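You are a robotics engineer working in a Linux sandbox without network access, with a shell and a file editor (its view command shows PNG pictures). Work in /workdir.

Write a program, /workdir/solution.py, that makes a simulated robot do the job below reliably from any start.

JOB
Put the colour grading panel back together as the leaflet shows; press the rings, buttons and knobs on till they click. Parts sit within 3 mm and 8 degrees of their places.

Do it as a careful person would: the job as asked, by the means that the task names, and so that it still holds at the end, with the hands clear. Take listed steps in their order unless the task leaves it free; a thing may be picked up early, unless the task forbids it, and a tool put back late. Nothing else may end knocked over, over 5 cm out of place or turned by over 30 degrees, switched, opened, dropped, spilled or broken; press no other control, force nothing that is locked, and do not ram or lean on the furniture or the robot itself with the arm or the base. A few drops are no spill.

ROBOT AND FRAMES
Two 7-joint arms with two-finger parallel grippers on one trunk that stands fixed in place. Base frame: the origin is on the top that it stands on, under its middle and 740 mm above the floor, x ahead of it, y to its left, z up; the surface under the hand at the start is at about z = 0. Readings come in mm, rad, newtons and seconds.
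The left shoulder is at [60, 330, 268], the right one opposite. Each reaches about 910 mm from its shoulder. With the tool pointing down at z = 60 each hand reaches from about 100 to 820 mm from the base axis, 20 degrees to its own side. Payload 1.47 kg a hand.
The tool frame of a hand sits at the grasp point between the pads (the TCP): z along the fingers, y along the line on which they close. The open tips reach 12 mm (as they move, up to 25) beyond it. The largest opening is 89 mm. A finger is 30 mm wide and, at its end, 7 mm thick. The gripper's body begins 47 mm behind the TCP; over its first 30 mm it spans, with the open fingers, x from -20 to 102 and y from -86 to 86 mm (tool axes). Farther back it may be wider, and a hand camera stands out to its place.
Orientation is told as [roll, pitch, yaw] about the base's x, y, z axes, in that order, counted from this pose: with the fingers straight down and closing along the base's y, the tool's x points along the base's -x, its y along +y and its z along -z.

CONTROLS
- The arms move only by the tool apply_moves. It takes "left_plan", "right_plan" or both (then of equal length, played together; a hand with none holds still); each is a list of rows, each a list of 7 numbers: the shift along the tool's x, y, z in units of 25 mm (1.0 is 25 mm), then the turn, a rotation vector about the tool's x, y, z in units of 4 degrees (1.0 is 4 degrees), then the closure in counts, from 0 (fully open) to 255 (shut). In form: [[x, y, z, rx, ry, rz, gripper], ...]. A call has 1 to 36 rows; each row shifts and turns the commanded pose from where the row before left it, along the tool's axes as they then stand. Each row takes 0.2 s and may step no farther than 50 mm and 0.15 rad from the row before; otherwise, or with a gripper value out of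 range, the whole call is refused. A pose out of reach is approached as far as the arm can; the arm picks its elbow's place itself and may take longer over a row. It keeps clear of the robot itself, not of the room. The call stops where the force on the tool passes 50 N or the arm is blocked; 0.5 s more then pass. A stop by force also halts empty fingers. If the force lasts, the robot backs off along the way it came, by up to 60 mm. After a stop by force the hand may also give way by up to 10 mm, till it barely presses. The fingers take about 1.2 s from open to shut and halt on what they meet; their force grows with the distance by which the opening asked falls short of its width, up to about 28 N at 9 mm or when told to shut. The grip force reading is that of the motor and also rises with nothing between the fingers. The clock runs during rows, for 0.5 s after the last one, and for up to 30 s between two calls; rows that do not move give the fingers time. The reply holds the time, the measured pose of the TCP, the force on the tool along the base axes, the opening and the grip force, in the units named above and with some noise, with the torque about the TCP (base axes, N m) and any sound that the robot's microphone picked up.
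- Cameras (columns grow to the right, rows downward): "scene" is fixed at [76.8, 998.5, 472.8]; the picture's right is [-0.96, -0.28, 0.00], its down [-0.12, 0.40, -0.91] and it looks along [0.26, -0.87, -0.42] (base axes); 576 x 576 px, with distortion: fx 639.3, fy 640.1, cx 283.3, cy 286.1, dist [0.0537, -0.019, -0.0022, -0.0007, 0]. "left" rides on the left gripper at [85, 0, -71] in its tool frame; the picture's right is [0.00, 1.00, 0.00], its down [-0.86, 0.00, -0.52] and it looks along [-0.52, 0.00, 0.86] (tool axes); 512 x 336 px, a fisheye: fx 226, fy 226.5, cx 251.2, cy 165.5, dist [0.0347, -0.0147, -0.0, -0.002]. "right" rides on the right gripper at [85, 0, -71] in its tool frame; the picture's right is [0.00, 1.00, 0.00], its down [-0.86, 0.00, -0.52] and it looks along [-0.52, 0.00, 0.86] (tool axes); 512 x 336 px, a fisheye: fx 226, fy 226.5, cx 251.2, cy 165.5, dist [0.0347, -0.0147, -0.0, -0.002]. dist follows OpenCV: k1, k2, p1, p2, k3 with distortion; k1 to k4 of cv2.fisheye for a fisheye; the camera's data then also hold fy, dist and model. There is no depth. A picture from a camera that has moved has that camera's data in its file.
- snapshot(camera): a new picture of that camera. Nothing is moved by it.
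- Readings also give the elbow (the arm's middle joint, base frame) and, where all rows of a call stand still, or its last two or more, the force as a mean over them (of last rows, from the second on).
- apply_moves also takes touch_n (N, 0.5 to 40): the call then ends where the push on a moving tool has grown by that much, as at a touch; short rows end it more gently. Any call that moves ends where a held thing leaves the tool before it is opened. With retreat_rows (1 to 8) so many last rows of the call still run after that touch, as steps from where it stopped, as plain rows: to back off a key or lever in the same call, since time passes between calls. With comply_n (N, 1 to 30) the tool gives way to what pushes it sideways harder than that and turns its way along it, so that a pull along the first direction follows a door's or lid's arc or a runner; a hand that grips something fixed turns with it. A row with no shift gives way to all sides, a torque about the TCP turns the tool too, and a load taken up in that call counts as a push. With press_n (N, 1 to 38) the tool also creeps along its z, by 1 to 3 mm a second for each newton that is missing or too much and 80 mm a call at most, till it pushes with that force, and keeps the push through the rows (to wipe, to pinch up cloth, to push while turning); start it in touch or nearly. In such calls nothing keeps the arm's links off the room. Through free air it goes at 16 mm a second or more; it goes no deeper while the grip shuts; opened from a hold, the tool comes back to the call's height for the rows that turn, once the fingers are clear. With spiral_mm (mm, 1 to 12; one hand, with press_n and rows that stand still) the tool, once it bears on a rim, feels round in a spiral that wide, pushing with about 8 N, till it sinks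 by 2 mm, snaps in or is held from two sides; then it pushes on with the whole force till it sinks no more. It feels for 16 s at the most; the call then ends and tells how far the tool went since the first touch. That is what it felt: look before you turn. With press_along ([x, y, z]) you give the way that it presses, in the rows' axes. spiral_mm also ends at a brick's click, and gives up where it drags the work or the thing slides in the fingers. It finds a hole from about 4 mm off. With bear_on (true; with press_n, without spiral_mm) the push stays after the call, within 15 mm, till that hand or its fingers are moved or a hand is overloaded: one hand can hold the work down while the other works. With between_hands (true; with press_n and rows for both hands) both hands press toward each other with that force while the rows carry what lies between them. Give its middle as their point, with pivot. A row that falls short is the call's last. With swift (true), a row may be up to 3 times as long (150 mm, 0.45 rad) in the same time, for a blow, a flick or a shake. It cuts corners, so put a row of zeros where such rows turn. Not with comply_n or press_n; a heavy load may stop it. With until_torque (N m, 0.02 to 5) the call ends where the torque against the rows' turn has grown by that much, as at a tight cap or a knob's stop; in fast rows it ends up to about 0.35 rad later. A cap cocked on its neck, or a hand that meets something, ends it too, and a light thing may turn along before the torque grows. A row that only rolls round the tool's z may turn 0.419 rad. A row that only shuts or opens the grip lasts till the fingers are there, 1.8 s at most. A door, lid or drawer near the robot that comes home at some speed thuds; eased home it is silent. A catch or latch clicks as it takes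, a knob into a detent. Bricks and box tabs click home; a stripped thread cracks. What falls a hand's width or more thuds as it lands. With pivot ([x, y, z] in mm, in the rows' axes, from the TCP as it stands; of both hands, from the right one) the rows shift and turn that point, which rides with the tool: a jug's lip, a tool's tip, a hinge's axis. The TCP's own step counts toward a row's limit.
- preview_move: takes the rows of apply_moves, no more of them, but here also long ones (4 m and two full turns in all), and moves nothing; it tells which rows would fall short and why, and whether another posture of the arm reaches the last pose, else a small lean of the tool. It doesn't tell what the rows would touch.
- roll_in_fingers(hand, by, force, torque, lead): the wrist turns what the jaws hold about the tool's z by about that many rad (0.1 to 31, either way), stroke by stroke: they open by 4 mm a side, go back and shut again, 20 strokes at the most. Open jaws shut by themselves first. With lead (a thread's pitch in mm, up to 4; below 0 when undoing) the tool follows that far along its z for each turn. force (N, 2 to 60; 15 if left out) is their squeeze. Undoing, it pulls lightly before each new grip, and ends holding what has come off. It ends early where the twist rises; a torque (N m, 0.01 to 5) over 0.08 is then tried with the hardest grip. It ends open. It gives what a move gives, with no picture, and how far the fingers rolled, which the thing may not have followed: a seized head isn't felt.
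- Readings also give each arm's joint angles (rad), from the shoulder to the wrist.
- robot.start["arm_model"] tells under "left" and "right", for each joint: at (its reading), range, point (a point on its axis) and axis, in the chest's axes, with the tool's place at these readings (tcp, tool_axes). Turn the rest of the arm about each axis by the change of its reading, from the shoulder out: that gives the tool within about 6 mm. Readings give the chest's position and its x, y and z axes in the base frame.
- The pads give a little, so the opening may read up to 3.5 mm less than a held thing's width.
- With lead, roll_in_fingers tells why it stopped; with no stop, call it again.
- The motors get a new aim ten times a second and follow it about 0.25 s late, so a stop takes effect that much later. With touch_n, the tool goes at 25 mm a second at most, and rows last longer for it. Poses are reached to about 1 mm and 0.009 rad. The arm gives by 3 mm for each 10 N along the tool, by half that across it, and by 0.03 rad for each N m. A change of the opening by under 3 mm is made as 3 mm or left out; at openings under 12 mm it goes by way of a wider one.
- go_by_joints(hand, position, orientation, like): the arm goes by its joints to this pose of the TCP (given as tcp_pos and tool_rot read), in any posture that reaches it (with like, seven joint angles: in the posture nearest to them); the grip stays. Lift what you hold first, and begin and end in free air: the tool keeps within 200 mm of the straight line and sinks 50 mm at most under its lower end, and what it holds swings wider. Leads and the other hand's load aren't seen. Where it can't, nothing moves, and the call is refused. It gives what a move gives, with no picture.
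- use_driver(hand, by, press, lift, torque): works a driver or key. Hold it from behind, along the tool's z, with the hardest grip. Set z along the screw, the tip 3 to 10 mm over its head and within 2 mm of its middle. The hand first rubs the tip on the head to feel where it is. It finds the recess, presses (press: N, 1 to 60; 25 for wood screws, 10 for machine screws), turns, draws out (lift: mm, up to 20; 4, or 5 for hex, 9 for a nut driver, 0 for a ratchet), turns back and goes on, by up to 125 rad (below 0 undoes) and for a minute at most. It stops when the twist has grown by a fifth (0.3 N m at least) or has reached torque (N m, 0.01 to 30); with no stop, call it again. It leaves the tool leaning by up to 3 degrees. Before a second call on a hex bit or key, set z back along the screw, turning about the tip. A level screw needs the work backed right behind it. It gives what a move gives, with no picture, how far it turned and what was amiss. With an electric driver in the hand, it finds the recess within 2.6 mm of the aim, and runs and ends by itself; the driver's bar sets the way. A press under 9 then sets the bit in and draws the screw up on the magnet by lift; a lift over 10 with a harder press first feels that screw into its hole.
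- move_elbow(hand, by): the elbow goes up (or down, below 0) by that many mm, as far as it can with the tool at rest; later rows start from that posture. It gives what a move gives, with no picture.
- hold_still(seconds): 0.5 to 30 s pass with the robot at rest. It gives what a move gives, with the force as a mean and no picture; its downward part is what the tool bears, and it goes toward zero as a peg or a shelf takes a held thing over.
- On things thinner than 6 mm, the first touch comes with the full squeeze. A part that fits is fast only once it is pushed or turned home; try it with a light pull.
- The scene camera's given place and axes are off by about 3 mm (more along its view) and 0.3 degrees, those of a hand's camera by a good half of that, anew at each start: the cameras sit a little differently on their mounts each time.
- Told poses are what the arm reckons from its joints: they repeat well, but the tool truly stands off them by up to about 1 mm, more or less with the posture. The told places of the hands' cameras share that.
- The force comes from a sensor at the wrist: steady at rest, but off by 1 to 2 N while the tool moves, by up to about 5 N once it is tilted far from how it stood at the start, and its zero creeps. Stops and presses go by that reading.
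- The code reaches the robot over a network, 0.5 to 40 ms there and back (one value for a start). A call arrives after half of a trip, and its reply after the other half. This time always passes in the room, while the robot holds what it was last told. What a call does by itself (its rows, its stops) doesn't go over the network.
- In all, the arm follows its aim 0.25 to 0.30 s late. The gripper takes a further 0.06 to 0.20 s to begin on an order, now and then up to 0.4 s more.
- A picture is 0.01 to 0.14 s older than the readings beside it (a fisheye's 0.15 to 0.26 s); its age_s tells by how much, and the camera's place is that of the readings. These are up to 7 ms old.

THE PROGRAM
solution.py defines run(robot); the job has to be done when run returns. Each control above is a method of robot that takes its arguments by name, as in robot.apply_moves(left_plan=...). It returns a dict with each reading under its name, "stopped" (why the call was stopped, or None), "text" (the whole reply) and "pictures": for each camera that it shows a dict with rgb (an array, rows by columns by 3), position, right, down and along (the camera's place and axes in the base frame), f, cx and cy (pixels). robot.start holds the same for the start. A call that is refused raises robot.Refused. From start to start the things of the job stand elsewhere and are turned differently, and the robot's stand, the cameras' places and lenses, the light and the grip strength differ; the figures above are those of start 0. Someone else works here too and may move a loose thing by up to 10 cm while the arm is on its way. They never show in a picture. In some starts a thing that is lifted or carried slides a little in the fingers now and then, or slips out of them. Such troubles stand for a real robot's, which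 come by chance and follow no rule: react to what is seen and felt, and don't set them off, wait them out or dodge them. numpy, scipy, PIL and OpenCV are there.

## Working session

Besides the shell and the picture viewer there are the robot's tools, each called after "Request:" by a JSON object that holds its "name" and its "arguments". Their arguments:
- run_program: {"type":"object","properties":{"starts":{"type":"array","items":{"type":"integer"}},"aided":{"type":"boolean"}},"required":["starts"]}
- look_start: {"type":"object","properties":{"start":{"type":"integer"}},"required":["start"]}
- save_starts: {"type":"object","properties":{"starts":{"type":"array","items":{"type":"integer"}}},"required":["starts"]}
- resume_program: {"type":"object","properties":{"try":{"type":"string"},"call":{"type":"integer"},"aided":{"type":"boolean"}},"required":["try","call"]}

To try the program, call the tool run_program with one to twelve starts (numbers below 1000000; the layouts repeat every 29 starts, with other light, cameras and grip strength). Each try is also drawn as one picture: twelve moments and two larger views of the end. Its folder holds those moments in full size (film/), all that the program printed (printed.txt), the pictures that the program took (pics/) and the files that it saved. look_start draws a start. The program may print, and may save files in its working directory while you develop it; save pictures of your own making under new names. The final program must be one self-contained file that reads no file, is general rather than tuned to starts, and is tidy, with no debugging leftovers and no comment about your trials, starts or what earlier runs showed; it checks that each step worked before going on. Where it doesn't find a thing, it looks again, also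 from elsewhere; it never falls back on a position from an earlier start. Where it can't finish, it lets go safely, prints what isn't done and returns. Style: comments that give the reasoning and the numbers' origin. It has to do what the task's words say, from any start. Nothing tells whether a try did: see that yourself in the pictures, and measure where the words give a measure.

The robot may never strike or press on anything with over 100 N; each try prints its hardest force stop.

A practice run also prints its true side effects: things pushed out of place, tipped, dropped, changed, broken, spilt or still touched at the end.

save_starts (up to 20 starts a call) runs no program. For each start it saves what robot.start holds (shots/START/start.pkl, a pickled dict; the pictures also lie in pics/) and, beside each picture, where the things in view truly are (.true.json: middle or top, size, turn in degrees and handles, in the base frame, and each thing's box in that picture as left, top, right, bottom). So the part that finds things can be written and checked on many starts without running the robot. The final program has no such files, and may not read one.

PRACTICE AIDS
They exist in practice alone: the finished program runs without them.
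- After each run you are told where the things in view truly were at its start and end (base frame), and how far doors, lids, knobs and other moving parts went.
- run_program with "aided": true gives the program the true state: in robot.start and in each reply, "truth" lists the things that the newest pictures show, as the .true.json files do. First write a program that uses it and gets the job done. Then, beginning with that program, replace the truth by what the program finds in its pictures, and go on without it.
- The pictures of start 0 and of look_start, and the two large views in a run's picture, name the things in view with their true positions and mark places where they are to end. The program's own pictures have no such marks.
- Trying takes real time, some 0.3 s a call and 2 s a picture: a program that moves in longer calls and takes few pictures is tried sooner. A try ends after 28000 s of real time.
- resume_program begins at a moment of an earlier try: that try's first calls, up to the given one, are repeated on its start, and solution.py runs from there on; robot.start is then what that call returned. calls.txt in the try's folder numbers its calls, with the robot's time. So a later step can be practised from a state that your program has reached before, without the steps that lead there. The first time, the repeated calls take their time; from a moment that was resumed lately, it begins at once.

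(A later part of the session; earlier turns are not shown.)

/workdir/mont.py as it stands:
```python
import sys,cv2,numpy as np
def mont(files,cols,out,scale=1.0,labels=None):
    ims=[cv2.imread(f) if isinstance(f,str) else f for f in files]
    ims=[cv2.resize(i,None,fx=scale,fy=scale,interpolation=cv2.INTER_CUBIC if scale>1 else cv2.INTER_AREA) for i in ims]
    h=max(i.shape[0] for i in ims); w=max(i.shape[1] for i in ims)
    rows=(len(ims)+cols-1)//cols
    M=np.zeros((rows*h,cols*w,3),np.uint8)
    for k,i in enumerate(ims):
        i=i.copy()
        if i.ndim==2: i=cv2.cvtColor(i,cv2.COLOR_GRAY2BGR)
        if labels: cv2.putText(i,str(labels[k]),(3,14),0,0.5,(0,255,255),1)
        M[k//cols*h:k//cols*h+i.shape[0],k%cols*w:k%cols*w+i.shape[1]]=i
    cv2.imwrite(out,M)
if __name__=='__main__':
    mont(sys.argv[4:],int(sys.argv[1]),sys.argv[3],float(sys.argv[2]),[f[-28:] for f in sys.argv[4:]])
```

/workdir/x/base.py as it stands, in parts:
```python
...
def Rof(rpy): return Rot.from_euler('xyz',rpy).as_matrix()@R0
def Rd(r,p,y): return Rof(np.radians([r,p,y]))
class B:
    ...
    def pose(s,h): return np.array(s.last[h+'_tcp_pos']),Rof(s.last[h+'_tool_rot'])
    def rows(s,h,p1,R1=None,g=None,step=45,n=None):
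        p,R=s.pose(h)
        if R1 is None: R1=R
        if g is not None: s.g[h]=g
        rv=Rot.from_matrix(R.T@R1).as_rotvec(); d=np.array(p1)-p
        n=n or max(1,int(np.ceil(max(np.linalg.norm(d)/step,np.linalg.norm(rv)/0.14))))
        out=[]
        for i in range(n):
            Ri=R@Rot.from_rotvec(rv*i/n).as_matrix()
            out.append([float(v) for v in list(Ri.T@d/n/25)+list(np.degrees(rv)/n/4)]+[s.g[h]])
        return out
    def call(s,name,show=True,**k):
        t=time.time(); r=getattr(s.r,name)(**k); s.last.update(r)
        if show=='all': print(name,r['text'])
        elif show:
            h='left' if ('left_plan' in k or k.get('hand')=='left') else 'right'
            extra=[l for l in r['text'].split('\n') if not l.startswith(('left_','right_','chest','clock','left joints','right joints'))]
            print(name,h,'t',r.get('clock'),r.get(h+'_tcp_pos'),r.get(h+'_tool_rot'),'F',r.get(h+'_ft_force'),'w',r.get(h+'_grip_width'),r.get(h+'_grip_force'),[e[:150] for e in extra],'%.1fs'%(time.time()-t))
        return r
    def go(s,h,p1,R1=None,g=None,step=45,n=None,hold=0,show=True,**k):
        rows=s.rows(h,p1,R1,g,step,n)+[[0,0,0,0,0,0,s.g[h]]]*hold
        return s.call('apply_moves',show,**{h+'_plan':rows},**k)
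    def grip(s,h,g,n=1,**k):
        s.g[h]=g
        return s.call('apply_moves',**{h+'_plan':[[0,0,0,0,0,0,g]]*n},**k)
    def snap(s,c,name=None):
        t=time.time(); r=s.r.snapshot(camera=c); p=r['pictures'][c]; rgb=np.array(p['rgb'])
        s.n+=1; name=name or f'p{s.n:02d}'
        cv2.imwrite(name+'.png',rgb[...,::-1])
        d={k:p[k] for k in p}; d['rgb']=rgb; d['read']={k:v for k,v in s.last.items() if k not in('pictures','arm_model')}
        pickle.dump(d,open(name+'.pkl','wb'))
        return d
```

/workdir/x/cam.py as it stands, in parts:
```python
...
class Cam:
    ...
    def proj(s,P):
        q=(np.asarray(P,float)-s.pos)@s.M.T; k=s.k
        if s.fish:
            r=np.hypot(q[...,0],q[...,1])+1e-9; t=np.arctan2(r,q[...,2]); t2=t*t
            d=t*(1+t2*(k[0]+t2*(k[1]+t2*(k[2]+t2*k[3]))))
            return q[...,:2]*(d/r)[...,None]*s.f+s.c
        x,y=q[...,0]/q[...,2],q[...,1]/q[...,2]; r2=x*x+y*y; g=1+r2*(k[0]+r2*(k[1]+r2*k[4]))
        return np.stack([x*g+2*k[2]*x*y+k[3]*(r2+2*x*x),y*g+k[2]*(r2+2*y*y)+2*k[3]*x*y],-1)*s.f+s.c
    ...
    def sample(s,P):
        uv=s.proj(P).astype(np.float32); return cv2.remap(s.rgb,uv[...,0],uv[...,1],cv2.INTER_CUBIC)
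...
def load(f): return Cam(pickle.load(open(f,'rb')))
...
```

View /workdir/v/a.png

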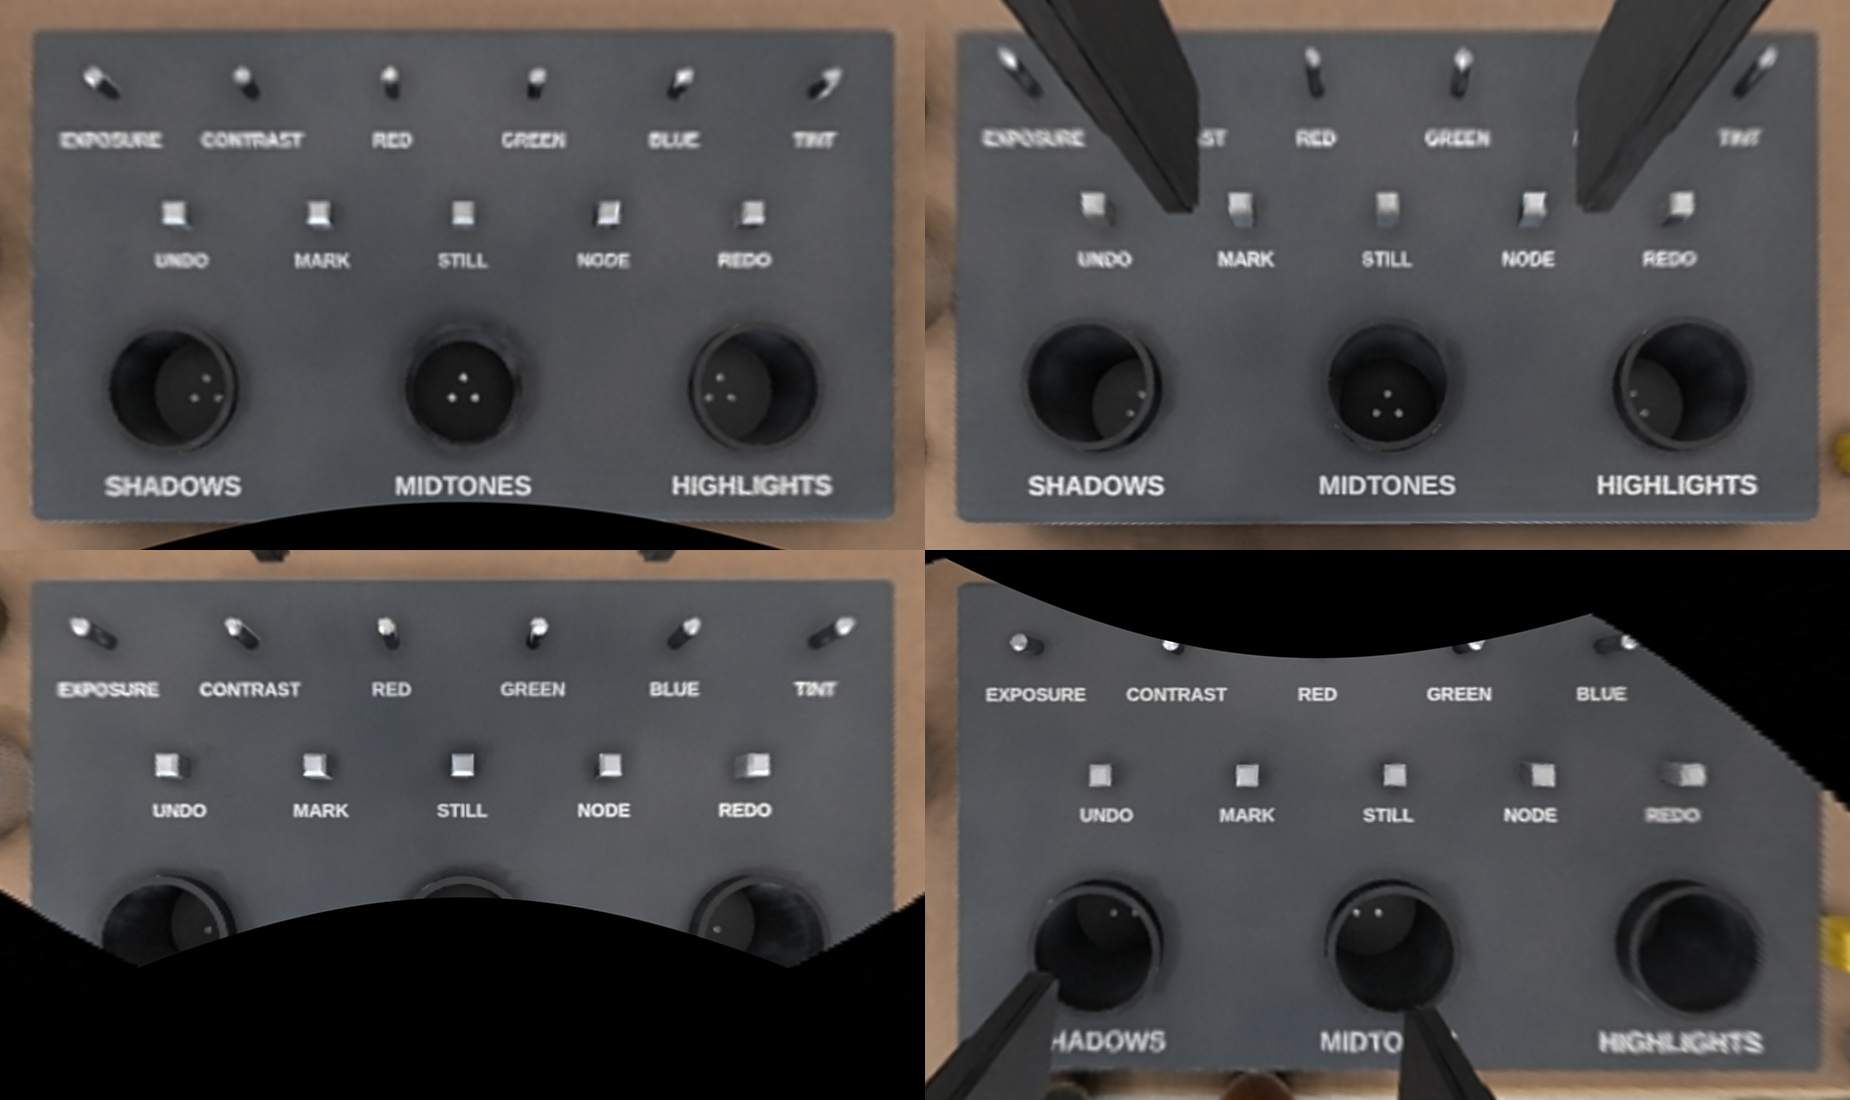

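```bash
cd /workdir; cat > x/ba.py <<'E'
import sys; sys.path.insert(0,'/workdir/x')
from cam import *; from base import Rof,Rot
from scipy.optimize import least_squares
cs=[load(f'runs/004_start0/c{i:02d}.pkl') for i in range(1,15)]
# panel frame: u=-y, v=+x
def W(u,v,z): return np.stack(np.broadcast_arrays(340+v,200-u,z),-1).astype(float)
F=[]
for i,w in enumerate([42,42,17,27,21,17]): F.append((f'kl{i}',(i-2.5)*56.4,54.5,44,w/2+4,8))
for i,w in enumerate([22,23,21,22,22]): F.append((f'bl{i}',(i-2)*56.4,5.5,44,w/2+4,8))
for i,w in enumerate([55,55,65]): F.append((f'wl{i}',(i-1)*116,-85,44,w/2+4,9))
for i in range(5): F.append((f'st{i}',(i-2)*56.4,23,50,8,8))
for i in range(6): F.append((f'sh{i}',(i-2.5)*56.4,74,55,7,7))
obs=[]
for ci,c in enumerate(cs):
    R=Rof(c.read['left_tool_rot']); p=np.array(c.read['left_tcp_pos'])
    for fi,(n,u,v,z,hw,hh) in enumerate(F):
        U,V=np.meshgrid(np.arange(-hw,hw+.1,.25),np.arange(-hh,hh+.1,.25))
        P=W(U+u,V+v,z); uv=c.proj(P)
        d=W(u,v,z)-c.pos
        if uv.min()<3 or uv[...,0].max()>508 or uv[...,1].max()>200 or np.hypot(*(uv-c.c).reshape(-1,2).T).max()>245: continue
        if -d[2]/np.linalg.norm(d)<0.72: continue
        g=c.sample(P).astype(float).mean(-1); bg=np.median(g); hi=np.percentile(g,99)
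        w=np.clip((g-bg)/(hi-bg)-(0.15 if n[1]=='l' else 0.4),0,1 if n[1]=='l' else 0.2)
        q=(P*w[...,None]).sum((0,1))/w.sum()
        obs.append((ci,fi,c.proj(q)))
print(len(obs))
for c in cs[:3]:
    R=Rof(c.read['left_tool_rot']); p=np.array(c.read['left_tcp_pos']); print((c.pos-p)@R, (c.M@R).round(4).tolist())
import copy
def res(x,show=False):
    out=[]
    cc=[]
    for c in cs:
        d=copy.copy(c); R=Rof(c.read['left_tool_rot']); d.pos=c.pos+R@x[:3]; d.M=Rot.from_rotvec(x[3:6]).as_matrix()@c.M; cc.append(d)
    X=x[6:].reshape(-1,3)
    for ci,fi,uv in obs: out+=list(cc[ci].proj(W(*X[fi]))-uv)
    out+=[(np.mean(X[:14,2])-44)*10]
    return np.array(out)
x0=np.r_[np.zeros(6),np.array([f[1:4] for f in F],float).ravel()]
r=least_squares(res,x0,loss='soft_l1',f_scale=0.3,x_scale='jac')
print(r.x[:3],np.degrees(r.x[3:6]),np.sqrt(np.mean(r.fun**2)),np.median(abs(r.fun)))
for f,X in zip(F,r.x[6:].reshape(-1,3)): print(f[0],X.round(2))
e=r.fun[:-1].reshape(-1,2)
for ci in range(14): 
    m=[i for i,o in enumerate(obs) if o[0]==ci]; print(ci,len(m),e[m].mean(0).round(2),e[m].std(0).round(2))
E
python3 x/ba.py
```

```text
148
[ 84.6   0.  -71. ] [[-0.0006, 1.0, 0.0013], [-0.8562, 0.0001, -0.5167], [-0.5167, -0.0014, 0.8562]]
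[ 84.9   0.1 -70.9] [[-0.0009, 1.0, 0.0013], [-0.856, -0.0001, -0.5169], [-0.5169, -0.0016, 0.856]]
[ 84.8   0.3 -71.1] [[-0.0007, 1.0, 0.0015], [-0.8561, 0.0002, -0.5168], [-0.5168, -0.0017, 0.8561]]
[0.75702401 0.08328499 1.57681492] [ 0.06687831  0.03209842 -0.02343814] 0.32361745812036535 0.169822472582851
kl0 [-139.89   53.27   43.72]
kl1 [-84.29  53.18  44.24]
kl2 [-28.38  53.24  43.74]
kl3 [27.88 53.15 43.72]
kl4 [83.35 52.95 43.94]
kl5 [139.71  53.42  43.96]
bl0 [-111.72    5.25   44.12]
bl1 [-56.61   5.24  43.82]
bl2 [-0.95  5.16 43.69]
bl3 [55.73  5.22 43.86]
bl4 [111.57   5.3   43.57]
wl0 [-113.69  -84.66   45.98]
wl1 [ -0.37 -84.54  43.57]
wl2 [114.3  -84.64  44.06]
st0 [-111.91   21.82   49.26]
st1 [-56.05  21.62  49.1 ]
st2 [-0.11 21.94 49.26]
st3 [56.02 21.76 49.27]
st4 [111.83  21.7   49.23]
sh0 [-140.08   71.6    52.98]
sh1 [-83.83  72.28  52.96]
sh2 [-28.34  71.86  52.77]
sh3 [27.95 71.9  52.95]
sh4 [83.65 72.15 52.74]
sh5 [139.74  71.76  53.27]
0 22 [ 0.22 -0.01] [0.29 0.33]
1 4 [-0.06  0.07] [0.17 0.15]
2 6 [-0.08  0.11] [0.2  0.14]
3 4 [0.03 0.18] [0.34 0.13]
4 11 [ 0.12 -0.17] [0.31 0.14]
5 16 [-0.16  0.  ] [0.38 0.27]
6 11 [-0.12  0.1 ] [0.3  0.24]
7 8 [ 0.21 -0.16] [0.26 0.08]
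8 9 [ 0.02 -0.18] [0.2  0.16]
9 11 [-0.26 -0.04] [0.29 0.21]
10 13 [-0.12  0.  ] [0.25 0.23]
11 12 [0.05 0.13] [0.54 0.46]
12 12 [0.06 0.25] [0.32 0.32]
13 9 [-0.19  0.04] [0.27 0.27]
```

```bash
cd /workdir; python3 - <<'E'
s=open('x/base.py').read()
s=s.replace("s.n=0\n","s.n=0; s.cmd={h:s.pose(h) for h in s.g}\n")
s=s.replace("        p,R=s.pose(h)\n        if R1 is None: R1=R\n","        p,R=s.cmd[h]\n        if R1 is None: R1=R\n        s.want=(np.array(p1,float),R1)\n")
s=s.replace("        return s.call('apply_moves',show,**{h+'_plan':rows},**k)","        r=s.call('apply_moves',show,**{h+'_plan':rows},**k)\n        s.cmd[h]=s.pose(h) if (r['stopped'] or 'press_n' in k) else s.want\n        return r")
s+='''
def tip(w): return 25.2-55+np.sqrt(55**2-(w/2-9)**2)
def cnt(w): return int(np.clip((89.3-w)/0.352,0,255))
def tru(r,name):
    return [(t['name'],t['centre'],t['yaw'],t['tilt']) for t in r.get('truth',[]) if name in t['name']]
'''
open('x/base.py','w').write(s)
E
cat > x/e3.py <<'E'
def run(robot):
    b=B(robot); h='right'; R=Rd(0,0,0)
    b.go('left',[300,450,330],show=False)
    b.go(h,[378,-99,90],R,g=cnt(45),show=False); b.go(h,[378,-99,14+25],R,step=20,hold=1); b.grip(h,255); b.snap(h,'k_held')
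    b.go(h,[378,-99,100],show=False); b.go(h,[412,116,100],show=False); b.go(h,[412,116,88],hold=2); b.snap(h,'k_over')
    for d in (4,3,2,1.5,1,0):
        print('offset',d)
        b.go(h,[412,116+d,90],show=False); b.go(h,[412,116+d,86],show=False); b.go(h,[412,116+d,70],step=1,touch_n=3)
    b.snap(h,'k_on')
    for f in (6,10,15,20,28):
        r=b.go(h,b.cmd[h][0],n=4,press_n=f)
    b.snap(h,'k_in'); b.grip(h,cnt(40)); b.go(h,[412,116,110],R); print(tru(robot.snapshot(camera=h),'blue'))
    R=Rd(0,0,8)
    b.go(h,[274,-32,110],R,show=False); b.go(h,[274,-32,13+25],R,step=20,hold=1); b.grip(h,255); b.snap(h,'b_held')
    R=Rd(0,0,0)
    b.go(h,[274,-32,100],show=False); b.go(h,[362,256,100],R,show=False); b.go(h,[362,256,84],hold=2); b.snap(h,'b_over')
    for d in (4,3,2,1.5,1,0):
        print('offset',d)
        b.go(h,[362,256+d,86],show=False); b.go(h,[362,256+d,81],show=False); b.go(h,[362,256+d,68],step=1,touch_n=3)
    b.snap(h,'b_on')
    for f in (6,10,15,20,28):
        r=b.go(h,b.cmd[h][0],n=4,press_n=f)
    b.snap(h,'b_in'); b.grip(h,cnt(40)); b.go(h,[362,256,110],R); print(tru(robot.snapshot(camera=h),'yellow'))
    b.go(h,[380,-200,200],R,show=False)
    h='left'
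    b.go(h,[445,445,120],R,show=False); b.go(h,[445,445,33-5+23],R,g=cnt(66),step=20); b.grip(h,255); b.snap(h,'ball_held')
    b.go(h,[445,445,120],show=False); b.go(h,[296,200,120],show=False); b.go(h,[296,200,100],hold=2); b.snap(h,'ball_over'); b.go(h,[296,200,60],step=2,touch_n=3)
    b.grip(h,cnt(56)); b.go(h,[296,200,120]); b.snap(h,'ball_in'); print(tru(robot.snapshot(camera=h),'white track'))
    b.go(h,[360,445,120],g=cnt(80),show=False); b.go(h,[360,445,13+21.5],step=20); b.grip(h,255); b.snap(h,'r_held')
    b.go(h,[360,445,120],show=False); b.go(h,[296,200,120],show=False); b.go(h,[296,200,96],hold=2); b.snap(h,'r_over')
    for d in (3,2,1,0):
        print('offset',d)
        b.go(h,[296,200+d,94],show=False); b.go(h,[296,200+d,88],show=False); b.go(h,[296,200+d,60],step=1.5,touch_n=3)
    for f in (6,10,15,20,28):
        r=b.go(h,b.cmd[h][0],n=4,press_n=f)
    b.snap(h,'r_in'); b.grip(h,cnt(75)); b.go(h,[330,200,120],R); b.snap(h,'end'); print(tru(robot.snapshot(camera=h),'ring'))
E
cat x/base.py x/e3.py > solution.py
```

```text
(no output)
```

Request:
{"name": "run_program", "arguments": {"starts": [0], "aided": true}}

```text
start 0: the program ran to its end; ended at 143 s after 117 calls; force stops 1, the hardest at 50 N; side effects: none; picture: runs/005_start0/film.png
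truly, at the start (base frame, mm): grading panel middle [340.0, 200.0, 33.0], turned -90.0 degrees; teal trackball middle [190.0, 347.0, 32.0], turned -168.0 degrees; white trackball middle [445.0, 445.0, 33.0], turned -90.0 degrees; orange trackball middle [196.0, 252.0, 32.0], turned 94.0 degrees; trackball ring middle [285.0, 518.0, 17.0], turned 96.0 degrees; trackball ring middle [360.0, 445.0, 17.0], turned -90.0 degrees; trackball ring middle [450.0, 535.0, 17.0], turned -90.0 degrees; silver panel knob middle [387.0, -156.0, 19.0], turned -28.0 degrees; silver panel knob middle [523.0, -129.0, 19.0], turned -106.0 degrees; red panel knob middle [540.0, -91.0, 10.0], turned 87.0 degrees; green panel knob middle [167.0, -15.0, 10.0], turned 87.0 degrees; blue panel knob middle [378.0, -99.0, 19.0], turned 26.0 degrees; silver panel knob middle [394.0, -202.0, 19.0], turned -29.0 degrees; white panel button middle [219.0, -53.0, 16.0], turned 98.0 degrees; yellow panel button middle [274.0, -32.0, 16.0], turned 8.0 degrees; red panel button middle [138.0, -194.0, 6.0], turned -82.0 degrees
truly, at the end (base frame, mm): grading panel middle [340.0, 200.0, 33.0], turned -90.0 degrees; teal trackball middle [190.0, 347.0, 32.0], turned -168.0 degrees; white trackball middle [294.0, 200.0, 42.0], turned -89.0 degrees; orange trackball middle [196.0, 252.0, 32.0], turned 94.0 degrees; trackball ring middle [285.0, 518.0, 17.0], turned 96.0 degrees; trackball ring middle [295.0, 200.0, 52.0], turned -91.0 degrees; trackball ring middle [450.0, 535.0, 17.0], turned -90.0 degrees; silver panel knob middle [387.0, -156.0, 19.0], turned -28.0 degrees; silver panel knob middle [523.0, -129.0, 19.0], turned -106.0 degrees; red panel knob middle [540.0, -91.0, 10.0], turned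 87.0 degrees; green panel knob middle [167.0, -15.0, 10.0], turned 87.0 degrees; blue panel knob middle [412.0, 116.0, 53.0], turned 27.0 degrees; silver panel knob middle [394.0, -202.0, 19.0], turned -29.0 degrees; white panel button middle [219.0, -53.0, 16.0], turned 98.0 degrees; yellow panel button middle [362.0, 256.0, 52.0], turned 0.0 degrees; red panel button middle [138.0, -194.0, 6.0], turned -82.0 degrees
[296.1, 200.5, 96.4] [-0.002, 0.002, 0.0] F [-0.1, 0.8, -0.3] w 58.4 27.8 ['stops so far: 1, the hardest at 50 N'] 1.8s
offset 3
apply_moves left t 119.4 [296.3, 203.0, 73.0] [-0.002, 0.002, 0.0] F [-0.5, 0.4, 0.3] w 58.4 27.3 ['stops so far: 1, the hardest at 50 N', "stopped in row 12 (left hand): the force on the tool changed by as much as was asked; the commanded pose now lies on the row's line, as far along as t"] 5.3s
offset 2
apply_moves left t 123.9 [295.6, 202.0, 72.6] [-0.002, 0.002, 0.0] F [0.2, 0.8, -0.2] w 58.4 27.8 ['stops so far: 1, the hardest at 50 N', "stopped in row 12 (left hand): the force on the tool changed by as much as was asked; the commanded pose now lies on the row's line, as far along as t"] 6.9s
offset 1
apply_moves left t 128.4 [295.9, 201.7, 72.4] [-0.002, 0.002, 0.0] F [0.2, 0.5, -0.4] w 58.4 27.5 ['stops so far: 1, the hardest at 50 N', "stopped in row 12 (left hand): the force on the tool changed by as much as was asked; the commanded pose now lies on the row's line, as far along as t"] 5.1s
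offset 0
apply_moves left t 133.0 [296.3, 199.7, 72.0] [-0.002, 0.002, 0.0] F [-0.1, 1.3, -0.1] w 58.4 27.5 ['stops so far: 1, the hardest at 50 N', "stopped in row 12 (left hand): the force on the tool changed by as much as was asked; the commanded pose now lies on the row's line, as far along as t"] 5.6s
apply_moves left t 134.3 [295.5, 199.8, 69.1] [0.001, 0.004, 0.0] F [-2.8, 3.9, 5.9] w 58.4 27.0 ['stops so far: 1, the hardest at 50 N'] 3.6s
apply_moves left t 135.7 [295.6, 199.9, 69.0] [0.0, 0.004, 0.0] F [-4.4, 1.9, 7.6] w 58.4 27.8 ['stops so far: 1, the hardest at 50 N'] 3.7s
apply_moves left t 137.1 [295.9, 200.1, 68.0] [0.0, 0.004, 0.0] F [-4.8, 3.7, 12.6] w 58.4 27.6 ['stops so far: 1, the hardest at 50 N'] 4.1s
apply_moves left t 138.4 [296.8, 199.9, 65.5] [0.0, 0.002, 0.0] F [-7.2, 5.8, 19.3] w 58.4 27.6 ['stops so far: 1, the hardest at 50 N'] 3.5s
apply_moves left t 139.8 [296.8, 199.8, 65.4] [0.0, 0.0, 0.0] F [-9.3, 8.9, 28.0] w 58.4 27.1 ['stops so far: 1, the hardest at 50 N'] 4.2s
apply_moves left t 141.9 [296.7, 200.0, 65.6] [0.0, 0.002, 0.0] F [0.4, 0.3, -0.2] w 74.3 0.1 ['stops so far: 1, the hardest at 50 N'] 4.7s
apply_moves left t 142.9 [328.8, 199.4, 111.1] [-0.002, 0.002, -0.002] F [0.3, 0.4, -0.7] w 74.3 0.1 ['stops so far: 1, the hardest at 50 N'] 1.1s
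[('trackball ring', [285.0, 518.0, 17.0], 96.0, 0), ('trackball ring', [295.0, 200.0, 52.0], -91.0, 0), ('trackball ring', [450.0, 535.0, 17.0], -90.0, 0)]
```

```bash
cd /workdir; sed -E 's/apply_moves //; s/.stops so far[^N]*N.,? ?//; s/stopped in row ([0-9]+)[^:]*: the force on the tool (changed)?/STOP\1 /; s/by as much as was asked.*//' runs/005_start0/printed.txt | cut -c1-190 | head -52; cd runs/005_start0; python3 -c "
import sys; sys.path.insert(0,'/workdir')
from mont import *
n='k_held k_over k_on k_in b_held b_over b_on b_in ball_held ball_over r_held r_over r_in ball_in end'.split()
mont([cv2.imread(f'{i}.png')[90:270,160:340] for i in n],5,'/workdir/v/a.png',2,n)
"
```

```text
right t 5.5 [378.3, -98.8, 39.2] [-0.002, 0.002, 0.002] F [-0.3, 0.2, 0.0] w 45.5 0.1 [] 1.0s
right t 7.1 [378.3, -98.9, 39.3] [-0.002, 0.0, 0.002] F [-0.3, 0.2, 0.1] w 20.0 28.2 [] 3.2s
right t 10.8 [411.9, 115.2, 88.0] [-0.002, 0.0, 0.002] F [0.1, -0.1, -0.1] w 20.0 27.8 [] 1.5s
offset 4
right t 14.0 [412.2, 120.2, 84.1] [-0.002, 0.0, 0.002] F [-0.4, -0.1, 0.7] w 20.0 27.6 ["STOP5  
offset 3
right t 17.2 [411.6, 118.7, 83.8] [-0.002, 0.002, 0.002] F [-0.3, 0.0, 0.4] w 20.0 28.2 ["STOP6  
offset 2
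right t 20.4 [413.0, 118.0, 82.9] [-0.002, 0.0, 0.002] F [-0.3, -0.1, -0.1] w 20.0 27.5 ["STOP6  
offset 1.5
right t 23.9 [411.5, 117.5, 82.5] [-0.002, 0.0, 0.002] F [-0.1, 0.0, 0.3] w 20.0 28.0 ["STOP7  
offset 1
right t 27.5 [412.2, 116.9, 82.1] [-0.002, 0.002, 0.002] F [-0.5, -0.2, 0.2] w 20.0 27.7 ["STOP7  
offset 0
right t 32.2 [412.1, 116.4, 74.9] [-0.002, 0.0, 0.002] F [-0.2, -0.3, 0.6] w 20.0 27.7 ["STOP13  
right t 33.6 [412.3, 116.6, 74.8] [0.002, -0.002, 0.002] F [-1.0, -0.9, 6.0] w 20.0 28.4 [] 3.9s
right t 35.0 [412.3, 116.7, 74.7] [0.002, -0.002, 0.002] F [-2.3, -2.6, 9.7] w 20.0 27.9 [] 3.4s
right t 36.4 [412.3, 116.7, 74.6] [0.002, -0.002, 0.002] F [-4.4, -5.3, 15.2] w 20.0 27.7 [] 4.0s
right t 37.7 [412.1, 116.4, 73.2] [0.002, -0.002, 0.002] F [-6.2, -7.8, 19.1] w 20.0 27.9 ['heard: snap'] 3.9s
right t 39.1 [413.5, 116.5, 69.0] [0.0, -0.002, 0.002] F [-7.1, -11.2, 26.4] w 20.0 28.4 [] 3.4s
right t 41.1 [413.5, 116.4, 68.9] [0.0, 0.0, 0.002] F [0.0, 0.0, 0.1] w 39.6 0.0 [] 3.7s
right t 41.9 [409.7, 115.4, 94.3] [0.0, 0.0, 0.002] F [-0.4, -0.1, -0.6] w 39.6 0.0 [] 1.4s
[('blue panel knob', [412.0, 116.0, 53.0], 27.0, 0)]
right t 45.1 [272.2, -32.3, 34.2] [-0.002, 0.002, 0.138] F [-0.6, -0.5, 2.1] w 39.6 0.0 ['STOP5 passed its limit at 50 N (the readings are from after the stop); the commanded pose is now the
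right t 46.5 [272.3, -32.2, 35.0] [0.0, 0.0, 0.138] F [-0.5, 0.0, 2.9] w 18.9 27.9 [] 3.3s
right t 50.6 [361.4, 255.6, 84.0] [0.0, -0.002, 0.0] F [0.1, -0.1, 0.0] w 18.9 27.5 [] 1.3s
offset 4
right t 54.1 [361.5, 260.7, 76.2] [0.0, -0.002, 0.0] F [-0.3, -0.1, 0.9] w 18.9 27.9 ["STOP7  
offset 3
right t 57.8 [362.1, 259.0, 75.9] [0.0, -0.002, 0.0] F [-0.3, -0.3, 0.6] w 18.9 27.9 ["STOP8  
offset 2
right t 62.5 [362.2, 257.8, 76.0] [0.0, -0.002, 0.0] F [-0.3, 0.1, 0.5] w 18.9 27.8 ["STOP9  
offset 1.5
right t 66.3 [361.9, 257.2, 76.1] [0.0, -0.002, 0.0] F [-0.2, -0.1, 0.4] w 18.9 27.9 ["STOP9  
offset 1
right t 70.0 [362.0, 257.4, 76.1] [0.0, -0.002, 0.0] F [-0.2, -0.1, 0.3] w 18.9 27.7 ["STOP8  
offset 0
right t 74.4 [361.3, 255.9, 75.8] [0.0, -0.002, 0.0] F [-0.3, -0.3, 0.6] w 18.9 27.8 ["STOP8  
right t 75.8 [361.1, 256.6, 75.7] [0.002, -0.002, 0.0] F [-1.8, -1.5, 5.8] w 18.9 27.3 [] 3.1s
right t 77.2 [361.0, 256.8, 75.5] [0.002, -0.002, 0.0] F [-3.1, -4.0, 10.2] w 18.9 27.9 [] 3.8s
right t 78.5 [360.8, 257.1, 75.3] [0.002, -0.002, 0.0] F [-4.3, -7.0, 15.0] w 18.9 27.9 [] 3.5s
right t 79.9 [360.8, 257.1, 75.2] [0.004, -0.002, 0.0] F [-6.1, -9.1, 20.6] w 18.9 27.5 [] 3.3s
right t 81.2 [360.6, 257.0, 75.1] [0.004, -0.004, 0.0] F [-8.4, -14.1, 28.2] w 18.9 27.9 [] 4.0s
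right t 83.2 [360.8, 257.1, 75.2] [0.002, -0.004, 0.0] F [-0.1, 0.0, 0.0] w 40.0 0.1 [] 3.4s
right t 84.1 [363.0, 254.9, 91.1] [-0.002, 0.005, 0.0] F [-0.2, -0.2, 0.0] w 40.0 0.1 [] 0.8s
[('yellow panel button', [362.0, 256.0, 52.0], 0.0, 0)]
left t 91.6 [445.6, 445.8, 50.7] [0.0, 0.003, 0.0] F [0.4, 0.3, -0.1] w 66.0 0.1 [] 1.8s
left t 93.5 [445.7, 445.5, 50.8] [0.0, 0.003, 0.0] F [0.4, 0.1, 0.2] w 43.7 27.7 [] 2.8s
left t 97.8 [295.4, 200.8, 100.4] [0.0, 0.003, 0.0] F [-0.3, 0.4, -0.8] w 43.7 27.3 [] 1.4s
left t 101.6 [296.2, 200.4, 72.8] [0.0, 0.003, 0.0] F [0.2, 0.6, 0.1] w 43.7 26.9 ["STOP16  
left t 102.7 [296.2, 200.4, 72.8] [0.0, 0.003, 0.0] F [-0.1, 0.4, -0.1] w 56.4 0.0 [] 2.7s
left t 103.7 [295.4, 200.6, 120.3] [-0.002, 0.0, 0.0] F [0.3, 0.2, -0.6] w 56.4 0.0 [] 0.8s
```

View /workdir/v/a.png

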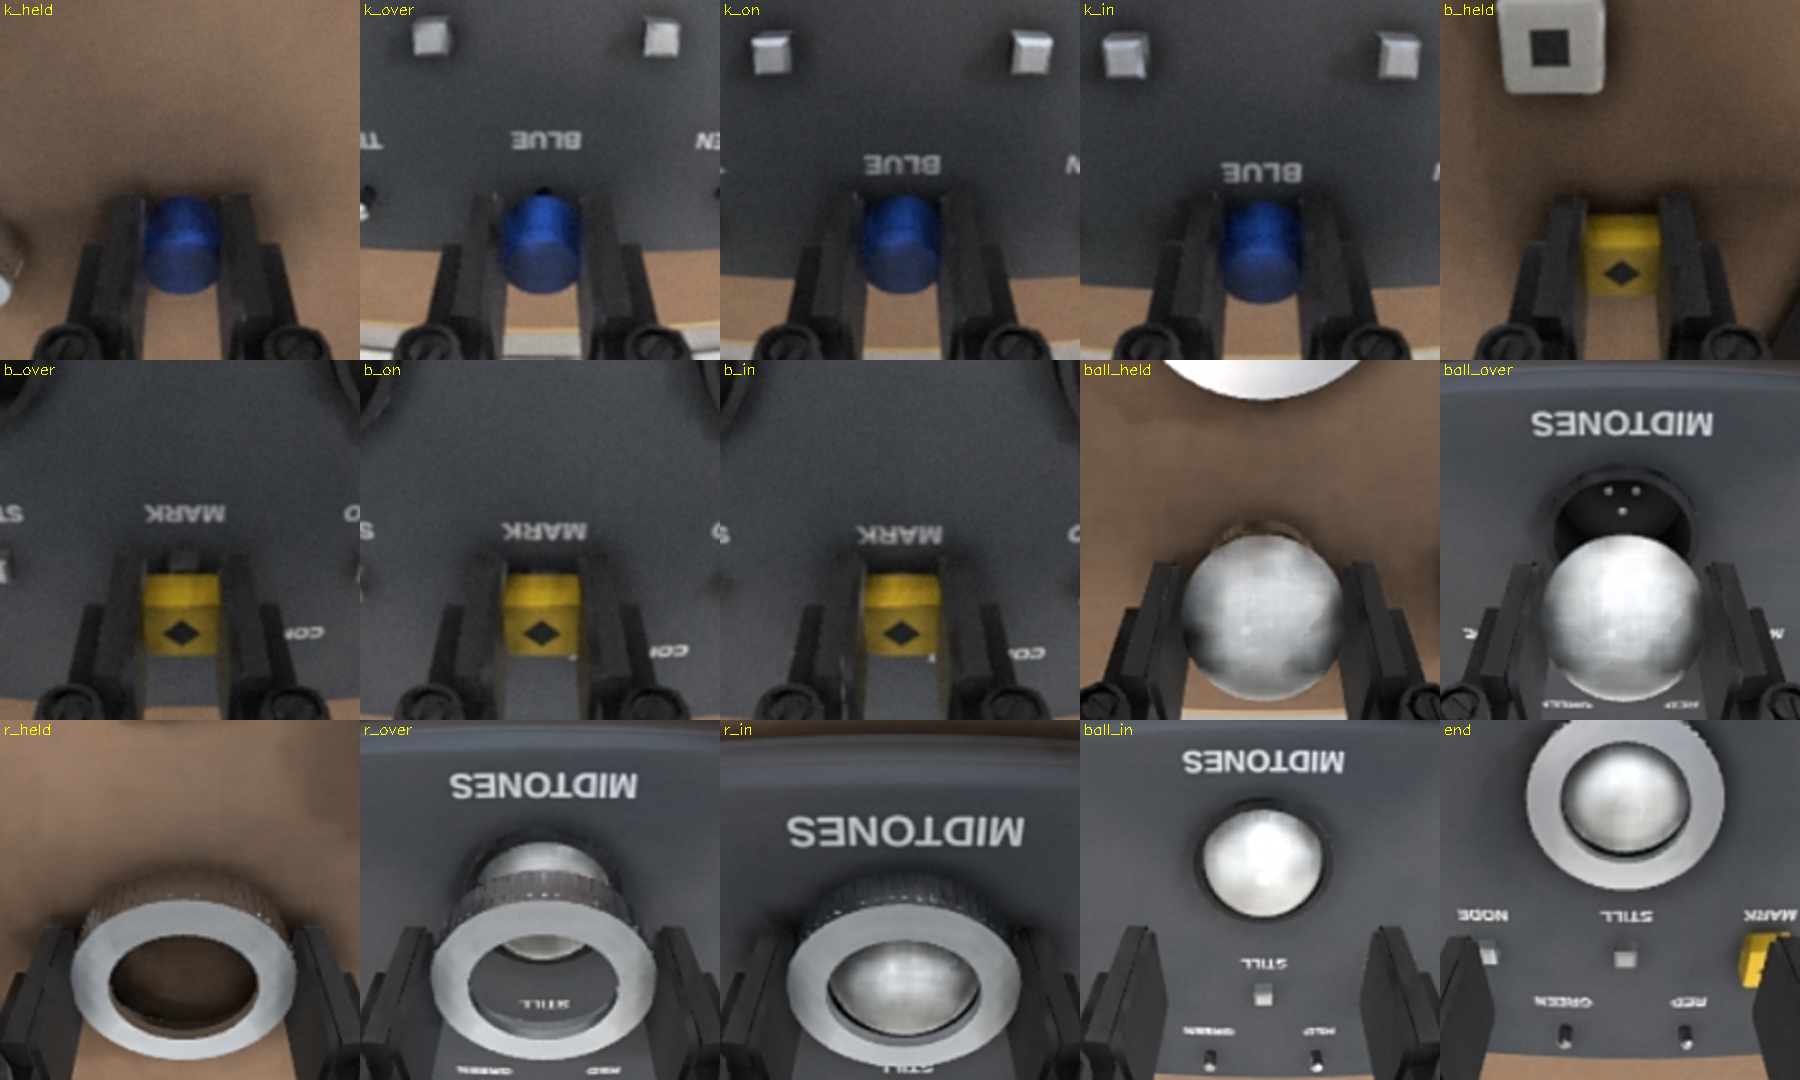

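```bash
cd /workdir; cat > x/e4.py <<'E'
def run(robot):
    b=B(robot); h='left'; R=Rd(0,0,0)
    b.g['left']=cnt(75); b.g['right']=cnt(40)
    b.go(h,[295,200,110],R,g=cnt(41),hold=3); b.go(h,[295,200,57.5+24+4],R)
    for f in (10,15,20,25,30,38):
        r=b.go(h,b.cmd[h][0],n=3,press_n=f)
        if 'snap' in r['text']: print(r); break
    b.call('apply_moves',left_plan=[[0,0,0,0,0,0,b.g[h]]]*2)
    b.call('apply_moves',left_plan=[[0,0,-1,0,0,0,b.g[h]]]);  b.cmd[h]=b.pose(h)
    print(tru(robot.snapshot(camera=h),'ring'))
    b.go(h,[362,256,110],R,g=255,hold=3); b.go(h,[362,256,58+24.3+4],R)
    r=b.go(h,b.cmd[h][0],n=12,press_n=20)
    b.call('apply_moves',left_plan=[[0,0,-1,0,0,0,b.g[h]]]);  b.cmd[h]=b.pose(h)
    print(tru(robot.snapshot(camera=h),'yellow'))
    b.go(h,[362,256,150],R)
    rng=np.random.default_rng(0)
    for last in (0,1.5,3,6):
        E=[]
        for i in range(8):
            p=np.array([362,256,150])+rng.uniform(-30,30,3)
            if last:
                rows=b.rows(h,p+[0,0,last])+[[0,0,last/25,0,0,0,255]]; b.call('apply_moves',False,left_plan=rows); b.cmd[h]=(p,R)
            else: b.go(h,p,show=False)
            E.append(np.r_[b.pose(h)[0]-p,np.degrees(b.last['left_tool_rot'])])
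        print('last',last,np.mean(E,0).round(2),np.std(E,0).round(2))
    E=[]
    for i in range(14):
        b.go(h,b.cmd[h][0]-[0,0,2],show=False); E.append(np.r_[b.pose(h)[0]-b.cmd[h][0]])
    print(np.round(E,1).tolist())
    b.go(h,[300,450,300],show=False)
    h='right'; b.cmd[h]=b.pose(h)
    R=Rd(0,0,8)
    b.go(h,[219,-53,110],R,show=False); b.go(h,[219,-53,13+25],R,step=20,hold=1); b.grip(h,255)
    R=Rd(0,0,4)
    b.go(h,[219,-53,100],show=False); b.go(h,[364,90,100],R,show=False); b.go(h,[364,90,82],hold=2)
    r=b.call('apply_moves',right_plan=[[0,0,0,0,0,0,255]]*2,press_n=16,spiral_mm=4); print(r['text'][-500:])
    b.grip(h,cnt(34)); b.call('apply_moves',right_plan=[[0,0,-1,0,0,0,b.g[h]]]);  b.cmd[h]=b.pose(h)
    print(tru(robot.snapshot(camera=h),'white panel'))
E
cat x/base.py x/e4.py > solution.py
```

```text
(no output)
```

Request:
{"name": "resume_program", "arguments": {"try": "runs/005_start0", "call": 117, "aided": true}}

```text
start 0: the program ran to its end; ended at 222 s after 71 calls; force stops 1, the hardest at 50 N; side effects: none; picture: runs/006_start0/film.png
truly, at the start (base frame, mm): grading panel middle [340.0, 200.0, 33.0], turned -90.0 degrees; teal trackball middle [190.0, 347.0, 32.0], turned -168.0 degrees; white trackball middle [445.0, 445.0, 33.0], turned -90.0 degrees; orange trackball middle [196.0, 252.0, 32.0], turned 94.0 degrees; trackball ring middle [285.0, 518.0, 17.0], turned 96.0 degrees; trackball ring middle [360.0, 445.0, 17.0], turned -90.0 degrees; trackball ring middle [450.0, 535.0, 17.0], turned -90.0 degrees; silver panel knob middle [387.0, -156.0, 19.0], turned -28.0 degrees; silver panel knob middle [523.0, -129.0, 19.0], turned -106.0 degrees; red panel knob middle [540.0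, -91.0, 10.0], turned 87.0 degrees; green panel knob middle [167.0, -15.0, 10.0], turned 87.0 degrees; blue panel knob middle [378.0, -99.0, 19.0], turned 26.0 degrees; silver panel knob middle [394.0, -202.0, 19.0], turned -29.0 degrees; white panel button middle [219.0, -53.0, 16.0], turned 98.0 degrees; yellow panel button middle [274.0, -32.0, 16.0], turned 8.0 degrees; red panel button middle [138.0, -194.0, 6.0], turned -82.0 degrees
truly, at the end (base frame, mm): grading panel middle [340.0, 200.0, 33.0], turned -90.0 degrees; teal trackball middle [155.0, 355.0, 22.0], turned -14.0 degrees; white trackball middle [294.0, 200.0, 42.0], turned -89.0 degrees; orange trackball middle [196.0, 252.0, 32.0], turned 94.0 degrees; trackball ring middle [285.0, 518.0, 17.0], turned 96.0 degrees; trackball ring middle [294.0, 200.0, 51.0], turned -91.0 degrees; trackball ring middle [450.0, 535.0, 17.0], turned -90.0 degrees; silver panel knob middle [387.0, -156.0, 19.0], turned -28.0 degrees; silver panel knob middle [523.0, -129.0, 19.0], turned -106.0 degrees; red panel knob middle [540.0, -91.0, 10.0], turned 87.0 degrees; green panel knob middle [167.0, -15.0, 10.0], turned 87.0 degrees; blue panel knob middle [412.0, 116.0, 53.0], turned 27.0 degrees; silver panel knob middle [394.0, -202.0, 19.0], turned -29.0 degrees; white panel button middle [362.0, 88.0, 51.0], turned 93.0 degrees; yellow panel button middle [362.0, 256.0, 51.0], turned 0.0 degrees; red panel button middle [138.0, -194.0, 6.0], turned -82.0 degrees
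0, -0.004, 0.0] F [0.0, 0.5, -0.2] w 0.0 22.9 ['stops so far: 1, the hardest at 50 N'] 1.0s
[('yellow panel button', [362.0, 256.0, 51.0], 0.0, 0)]
apply_moves left t 157.4 [362.0, 255.4, 149.9] [-0.003, 0.005, 0.0] F [0.1, 0.9, 0.1] w 0.0 22.2 ['stops so far: 1, the hardest at 50 N'] 1.0s
last 0 [ 0.38 -0.01  0.32 -0.15  0.37  0.01] [0.19 0.38 0.31 0.1  0.17 0.02]
last 1.5 [ 0.49 -0.11  0.1  -0.11  0.39  0.  ] [0.43 0.26 0.25 0.06 0.04 0.  ]
last 3 [ 0.39 -0.09  0.23 -0.13  0.42  0.  ] [0.28 0.36 0.26 0.04 0.07 0.  ]
last 6 [ 0.51 -0.08  0.21 -0.11  0.44  0.01] [0.33 0.19 0.46 0.04 0.08 0.04]
[[1.0, -0.5, -0.1], [0.9, -0.3, 0.7], [0.7, -0.2, 0.6], [0.8, -0.2, 0.5], [0.5, -0.1, 0.2], [1.0, 0.0, -0.1], [1.0, -0.1, -0.0], [0.8, -0.4, 0.8], [1.1, -0.2, 0.4], [0.9, 0.0, 0.4], [1.0, -0.2, -0.4], [1.0, -0.1, 0.7], [0.8, -0.3, 0.5], [0.8, -0.2, 0.5]]
apply_moves right t 205.5 [218.6, -53.8, 38.3] [-0.002, -0.004, 0.138] F [0.1, -0.3, 0.4] w 40.0 0.1 ['stops so far: 1, the hardest at 50 N'] 1.4s
apply_moves right t 206.9 [218.6, -53.8, 38.2] [-0.002, -0.004, 0.138] F [0.1, -0.2, 0.3] w 19.1 27.5 ['stops so far: 1, the hardest at 50 N'] 2.0s
apply_moves right t 212.1 [363.8, 89.2, 82.1] [-0.002, 0.002, 0.072] F [0.1, 0.0, 0.2] w 19.1 27.9 ['stops so far: 1, the hardest at 50 N'] 3.5s
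apply_moves right t 220.4 [361.2, 88.4, 72.5] [-0.007, -0.009, 0.059] F [-0.1, 0.6, 2.5] w 18.9 28.1 ['the right tool went since the first touch: [-3.9, -1.9, -6.7]', 'heard: snap', 'stops so far: 1, the hardest at 50 N', 'stopped in row 2 (right hand): it sank and bears again, or is held from two sides; the commanded pose is now the measured one'] 20.3s
joint angles: [0.648, 0.382, 0.318, 2.046, -0.19, 0.74, -2.117]
right_elbow: [174.1, -222.9, 521.0]
right joints allow a turn about the tool's z of: [5.934, -1.396]
the right tool went since the first touch: [-3.9, -1.9, -6.7]
chest position: [-0.1, 0.2, 267.9]
chest axes: [[1.0, 0.0, 0.0], [0.0, 1.0, 0.0], [0.0, 0.0, 1.0]]
heard: snap
stops so far: 1, the hardest at 50 N
stopped in row 2 (right hand): it sank and bears again, or is held from two sides; the commanded pose is now the measured one
apply_moves right t 221.6 [361.2, 88.4, 72.4] [-0.007, -0.009, 0.059] F [0.0, 0.1, 0.1] w 34.5 0.0 ['stops so far: 1, the hardest at 50 N'] 1.4s
apply_moves right t 222.4 [360.8, 88.4, 96.8] [-0.007, -0.007, 0.059] F [0.0, 0.3, -0.6] w 34.5 0.1 ['stops so far: 1, the hardest at 50 N'] 1.5s
[('white panel button', [362.0, 88.0, 51.0], 93.0, 0)]
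```

```bash
cd /workdir; sed -E 's/apply_moves //; s/.stops so far[^N]*N.,? ?//' runs/006_start0/printed.txt | cut -c1-220 | head -16; python3 - <<'E'
import json,glob
for f in sorted(glob.glob('/workdir/runs/00[56]_start0/pics/*.json'))[-3:]: print(f)
E
ls runs/006_start0/film; tail -3 runs/006_start0/calls.txt
```

```text
left t 144.3 [295.8, 201.1, 109.6] [-0.002, 0.002, 0.0] F [0.4, 0.8, -0.4] w 41.6 0.0 [] 1.1s
left t 145.1 [295.3, 200.3, 85.6] [0.0, 0.004, 0.0] F [0.2, 0.7, -0.3] w 41.6 0.0 [] 0.6s
left t 146.2 [295.4, 200.0, 81.7] [0.002, 0.004, 0.0] F [-5.2, 3.0, 14.9] w 42.8 3.6 [] 1.9s
left t 147.4 [295.4, 200.0, 81.7] [0.002, 0.004, 0.0] F [-5.2, 3.0, 15.0] w 42.8 2.9 [] 2.8s
left t 148.6 [295.1, 200.2, 80.9] [0.003, 0.003, 0.0] F [-6.5, 3.7, 18.3] w 43.2 3.3 ['heard: snap', ] 2.5s
{'stopped': None, 'text': "clock: 148.6\nleft_tcp_pos: [295.1, 200.2, 80.9]\nleft_tool_rot: [0.003, 0.003, 0.0]\nleft_ft_force: [-6.5, 3.7, 18.3]\nleft_mean force: [-6.4, 3.34, 18.11]\nleft_torque: [0.14, 0.19, 0.01]\nle
left t 149.5 [295.2, 200.2, 80.9] [0.003, 0.003, 0.0] F [-6.5, 3.5, 18.4] w 43.2 4.0 [] 2.0s
left t 150.3 [295.7, 200.2, 99.5] [0.002, -0.004, 0.0] F [0.4, 0.5, -0.3] w 38.9 0.0 ['stopped in row 1 (left hand): the held thing left the tool; the commanded pose is now the measured one'] 1.1s
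[('trackball ring', [285.0, 518.0, 17.0], 96.0, 0), ('trackball ring', [294.0, 200.0, 51.0], -91.0, 0), ('trackball ring', [450.0, 535.0, 17.0], -90.0, 0)]
left t 151.9 [362.1, 256.3, 110.1] [0.002, -0.002, 0.0] F [0.1, 0.5, 0.2] w 0.0 22.4 [] 1.3s
left t 152.7 [362.0, 256.5, 86.0] [0.002, 0.0, 0.0] F [0.5, 1.2, -0.3] w 0.0 22.9 [] 1.8s
left t 155.6 [363.3, 255.3, 80.6] [0.0, -0.002, 0.0] F [-4.5, 1.8, 19.4] w 0.0 22.2 ['heard: snap', ] 5.6s
left t 156.4 [361.8, 256.2, 99.0] [0.0, -0.004, 0.0] F [0.0, 0.5, -0.2] w 0.0 22.9 [] 1.0s
[('yellow panel button', [362.0, 256.0, 51.0], 0.0, 0)]
left t 157.4 [362.0, 255.4, 149.9] [-0.003, 0.005, 0.0] F [0.1, 0.9, 0.1] w 0.0 22.2 [] 1.0s
last 0 [ 0.38 -0.01  0.32 -0.15  0.37  0.01] [0.19 0.38 0.31 0.1  0.17 0.02]
/workdir/runs/006_start0/pics/149_left.json
/workdir/runs/006_start0/pics/155_left.json
/workdir/runs/006_start0/pics/220_right.json
00_0s.png
01_17s.png
02_35s.png
03_52s.png
04_70s.png
05_88s.png
06_102s.png
07_121s.png
08_143s.png
09_169s.png
10_200s.png
11_222s.png
186 221.6 s apply_moves
187 222.4 s apply_moves
188 222.4 s snapshot
```

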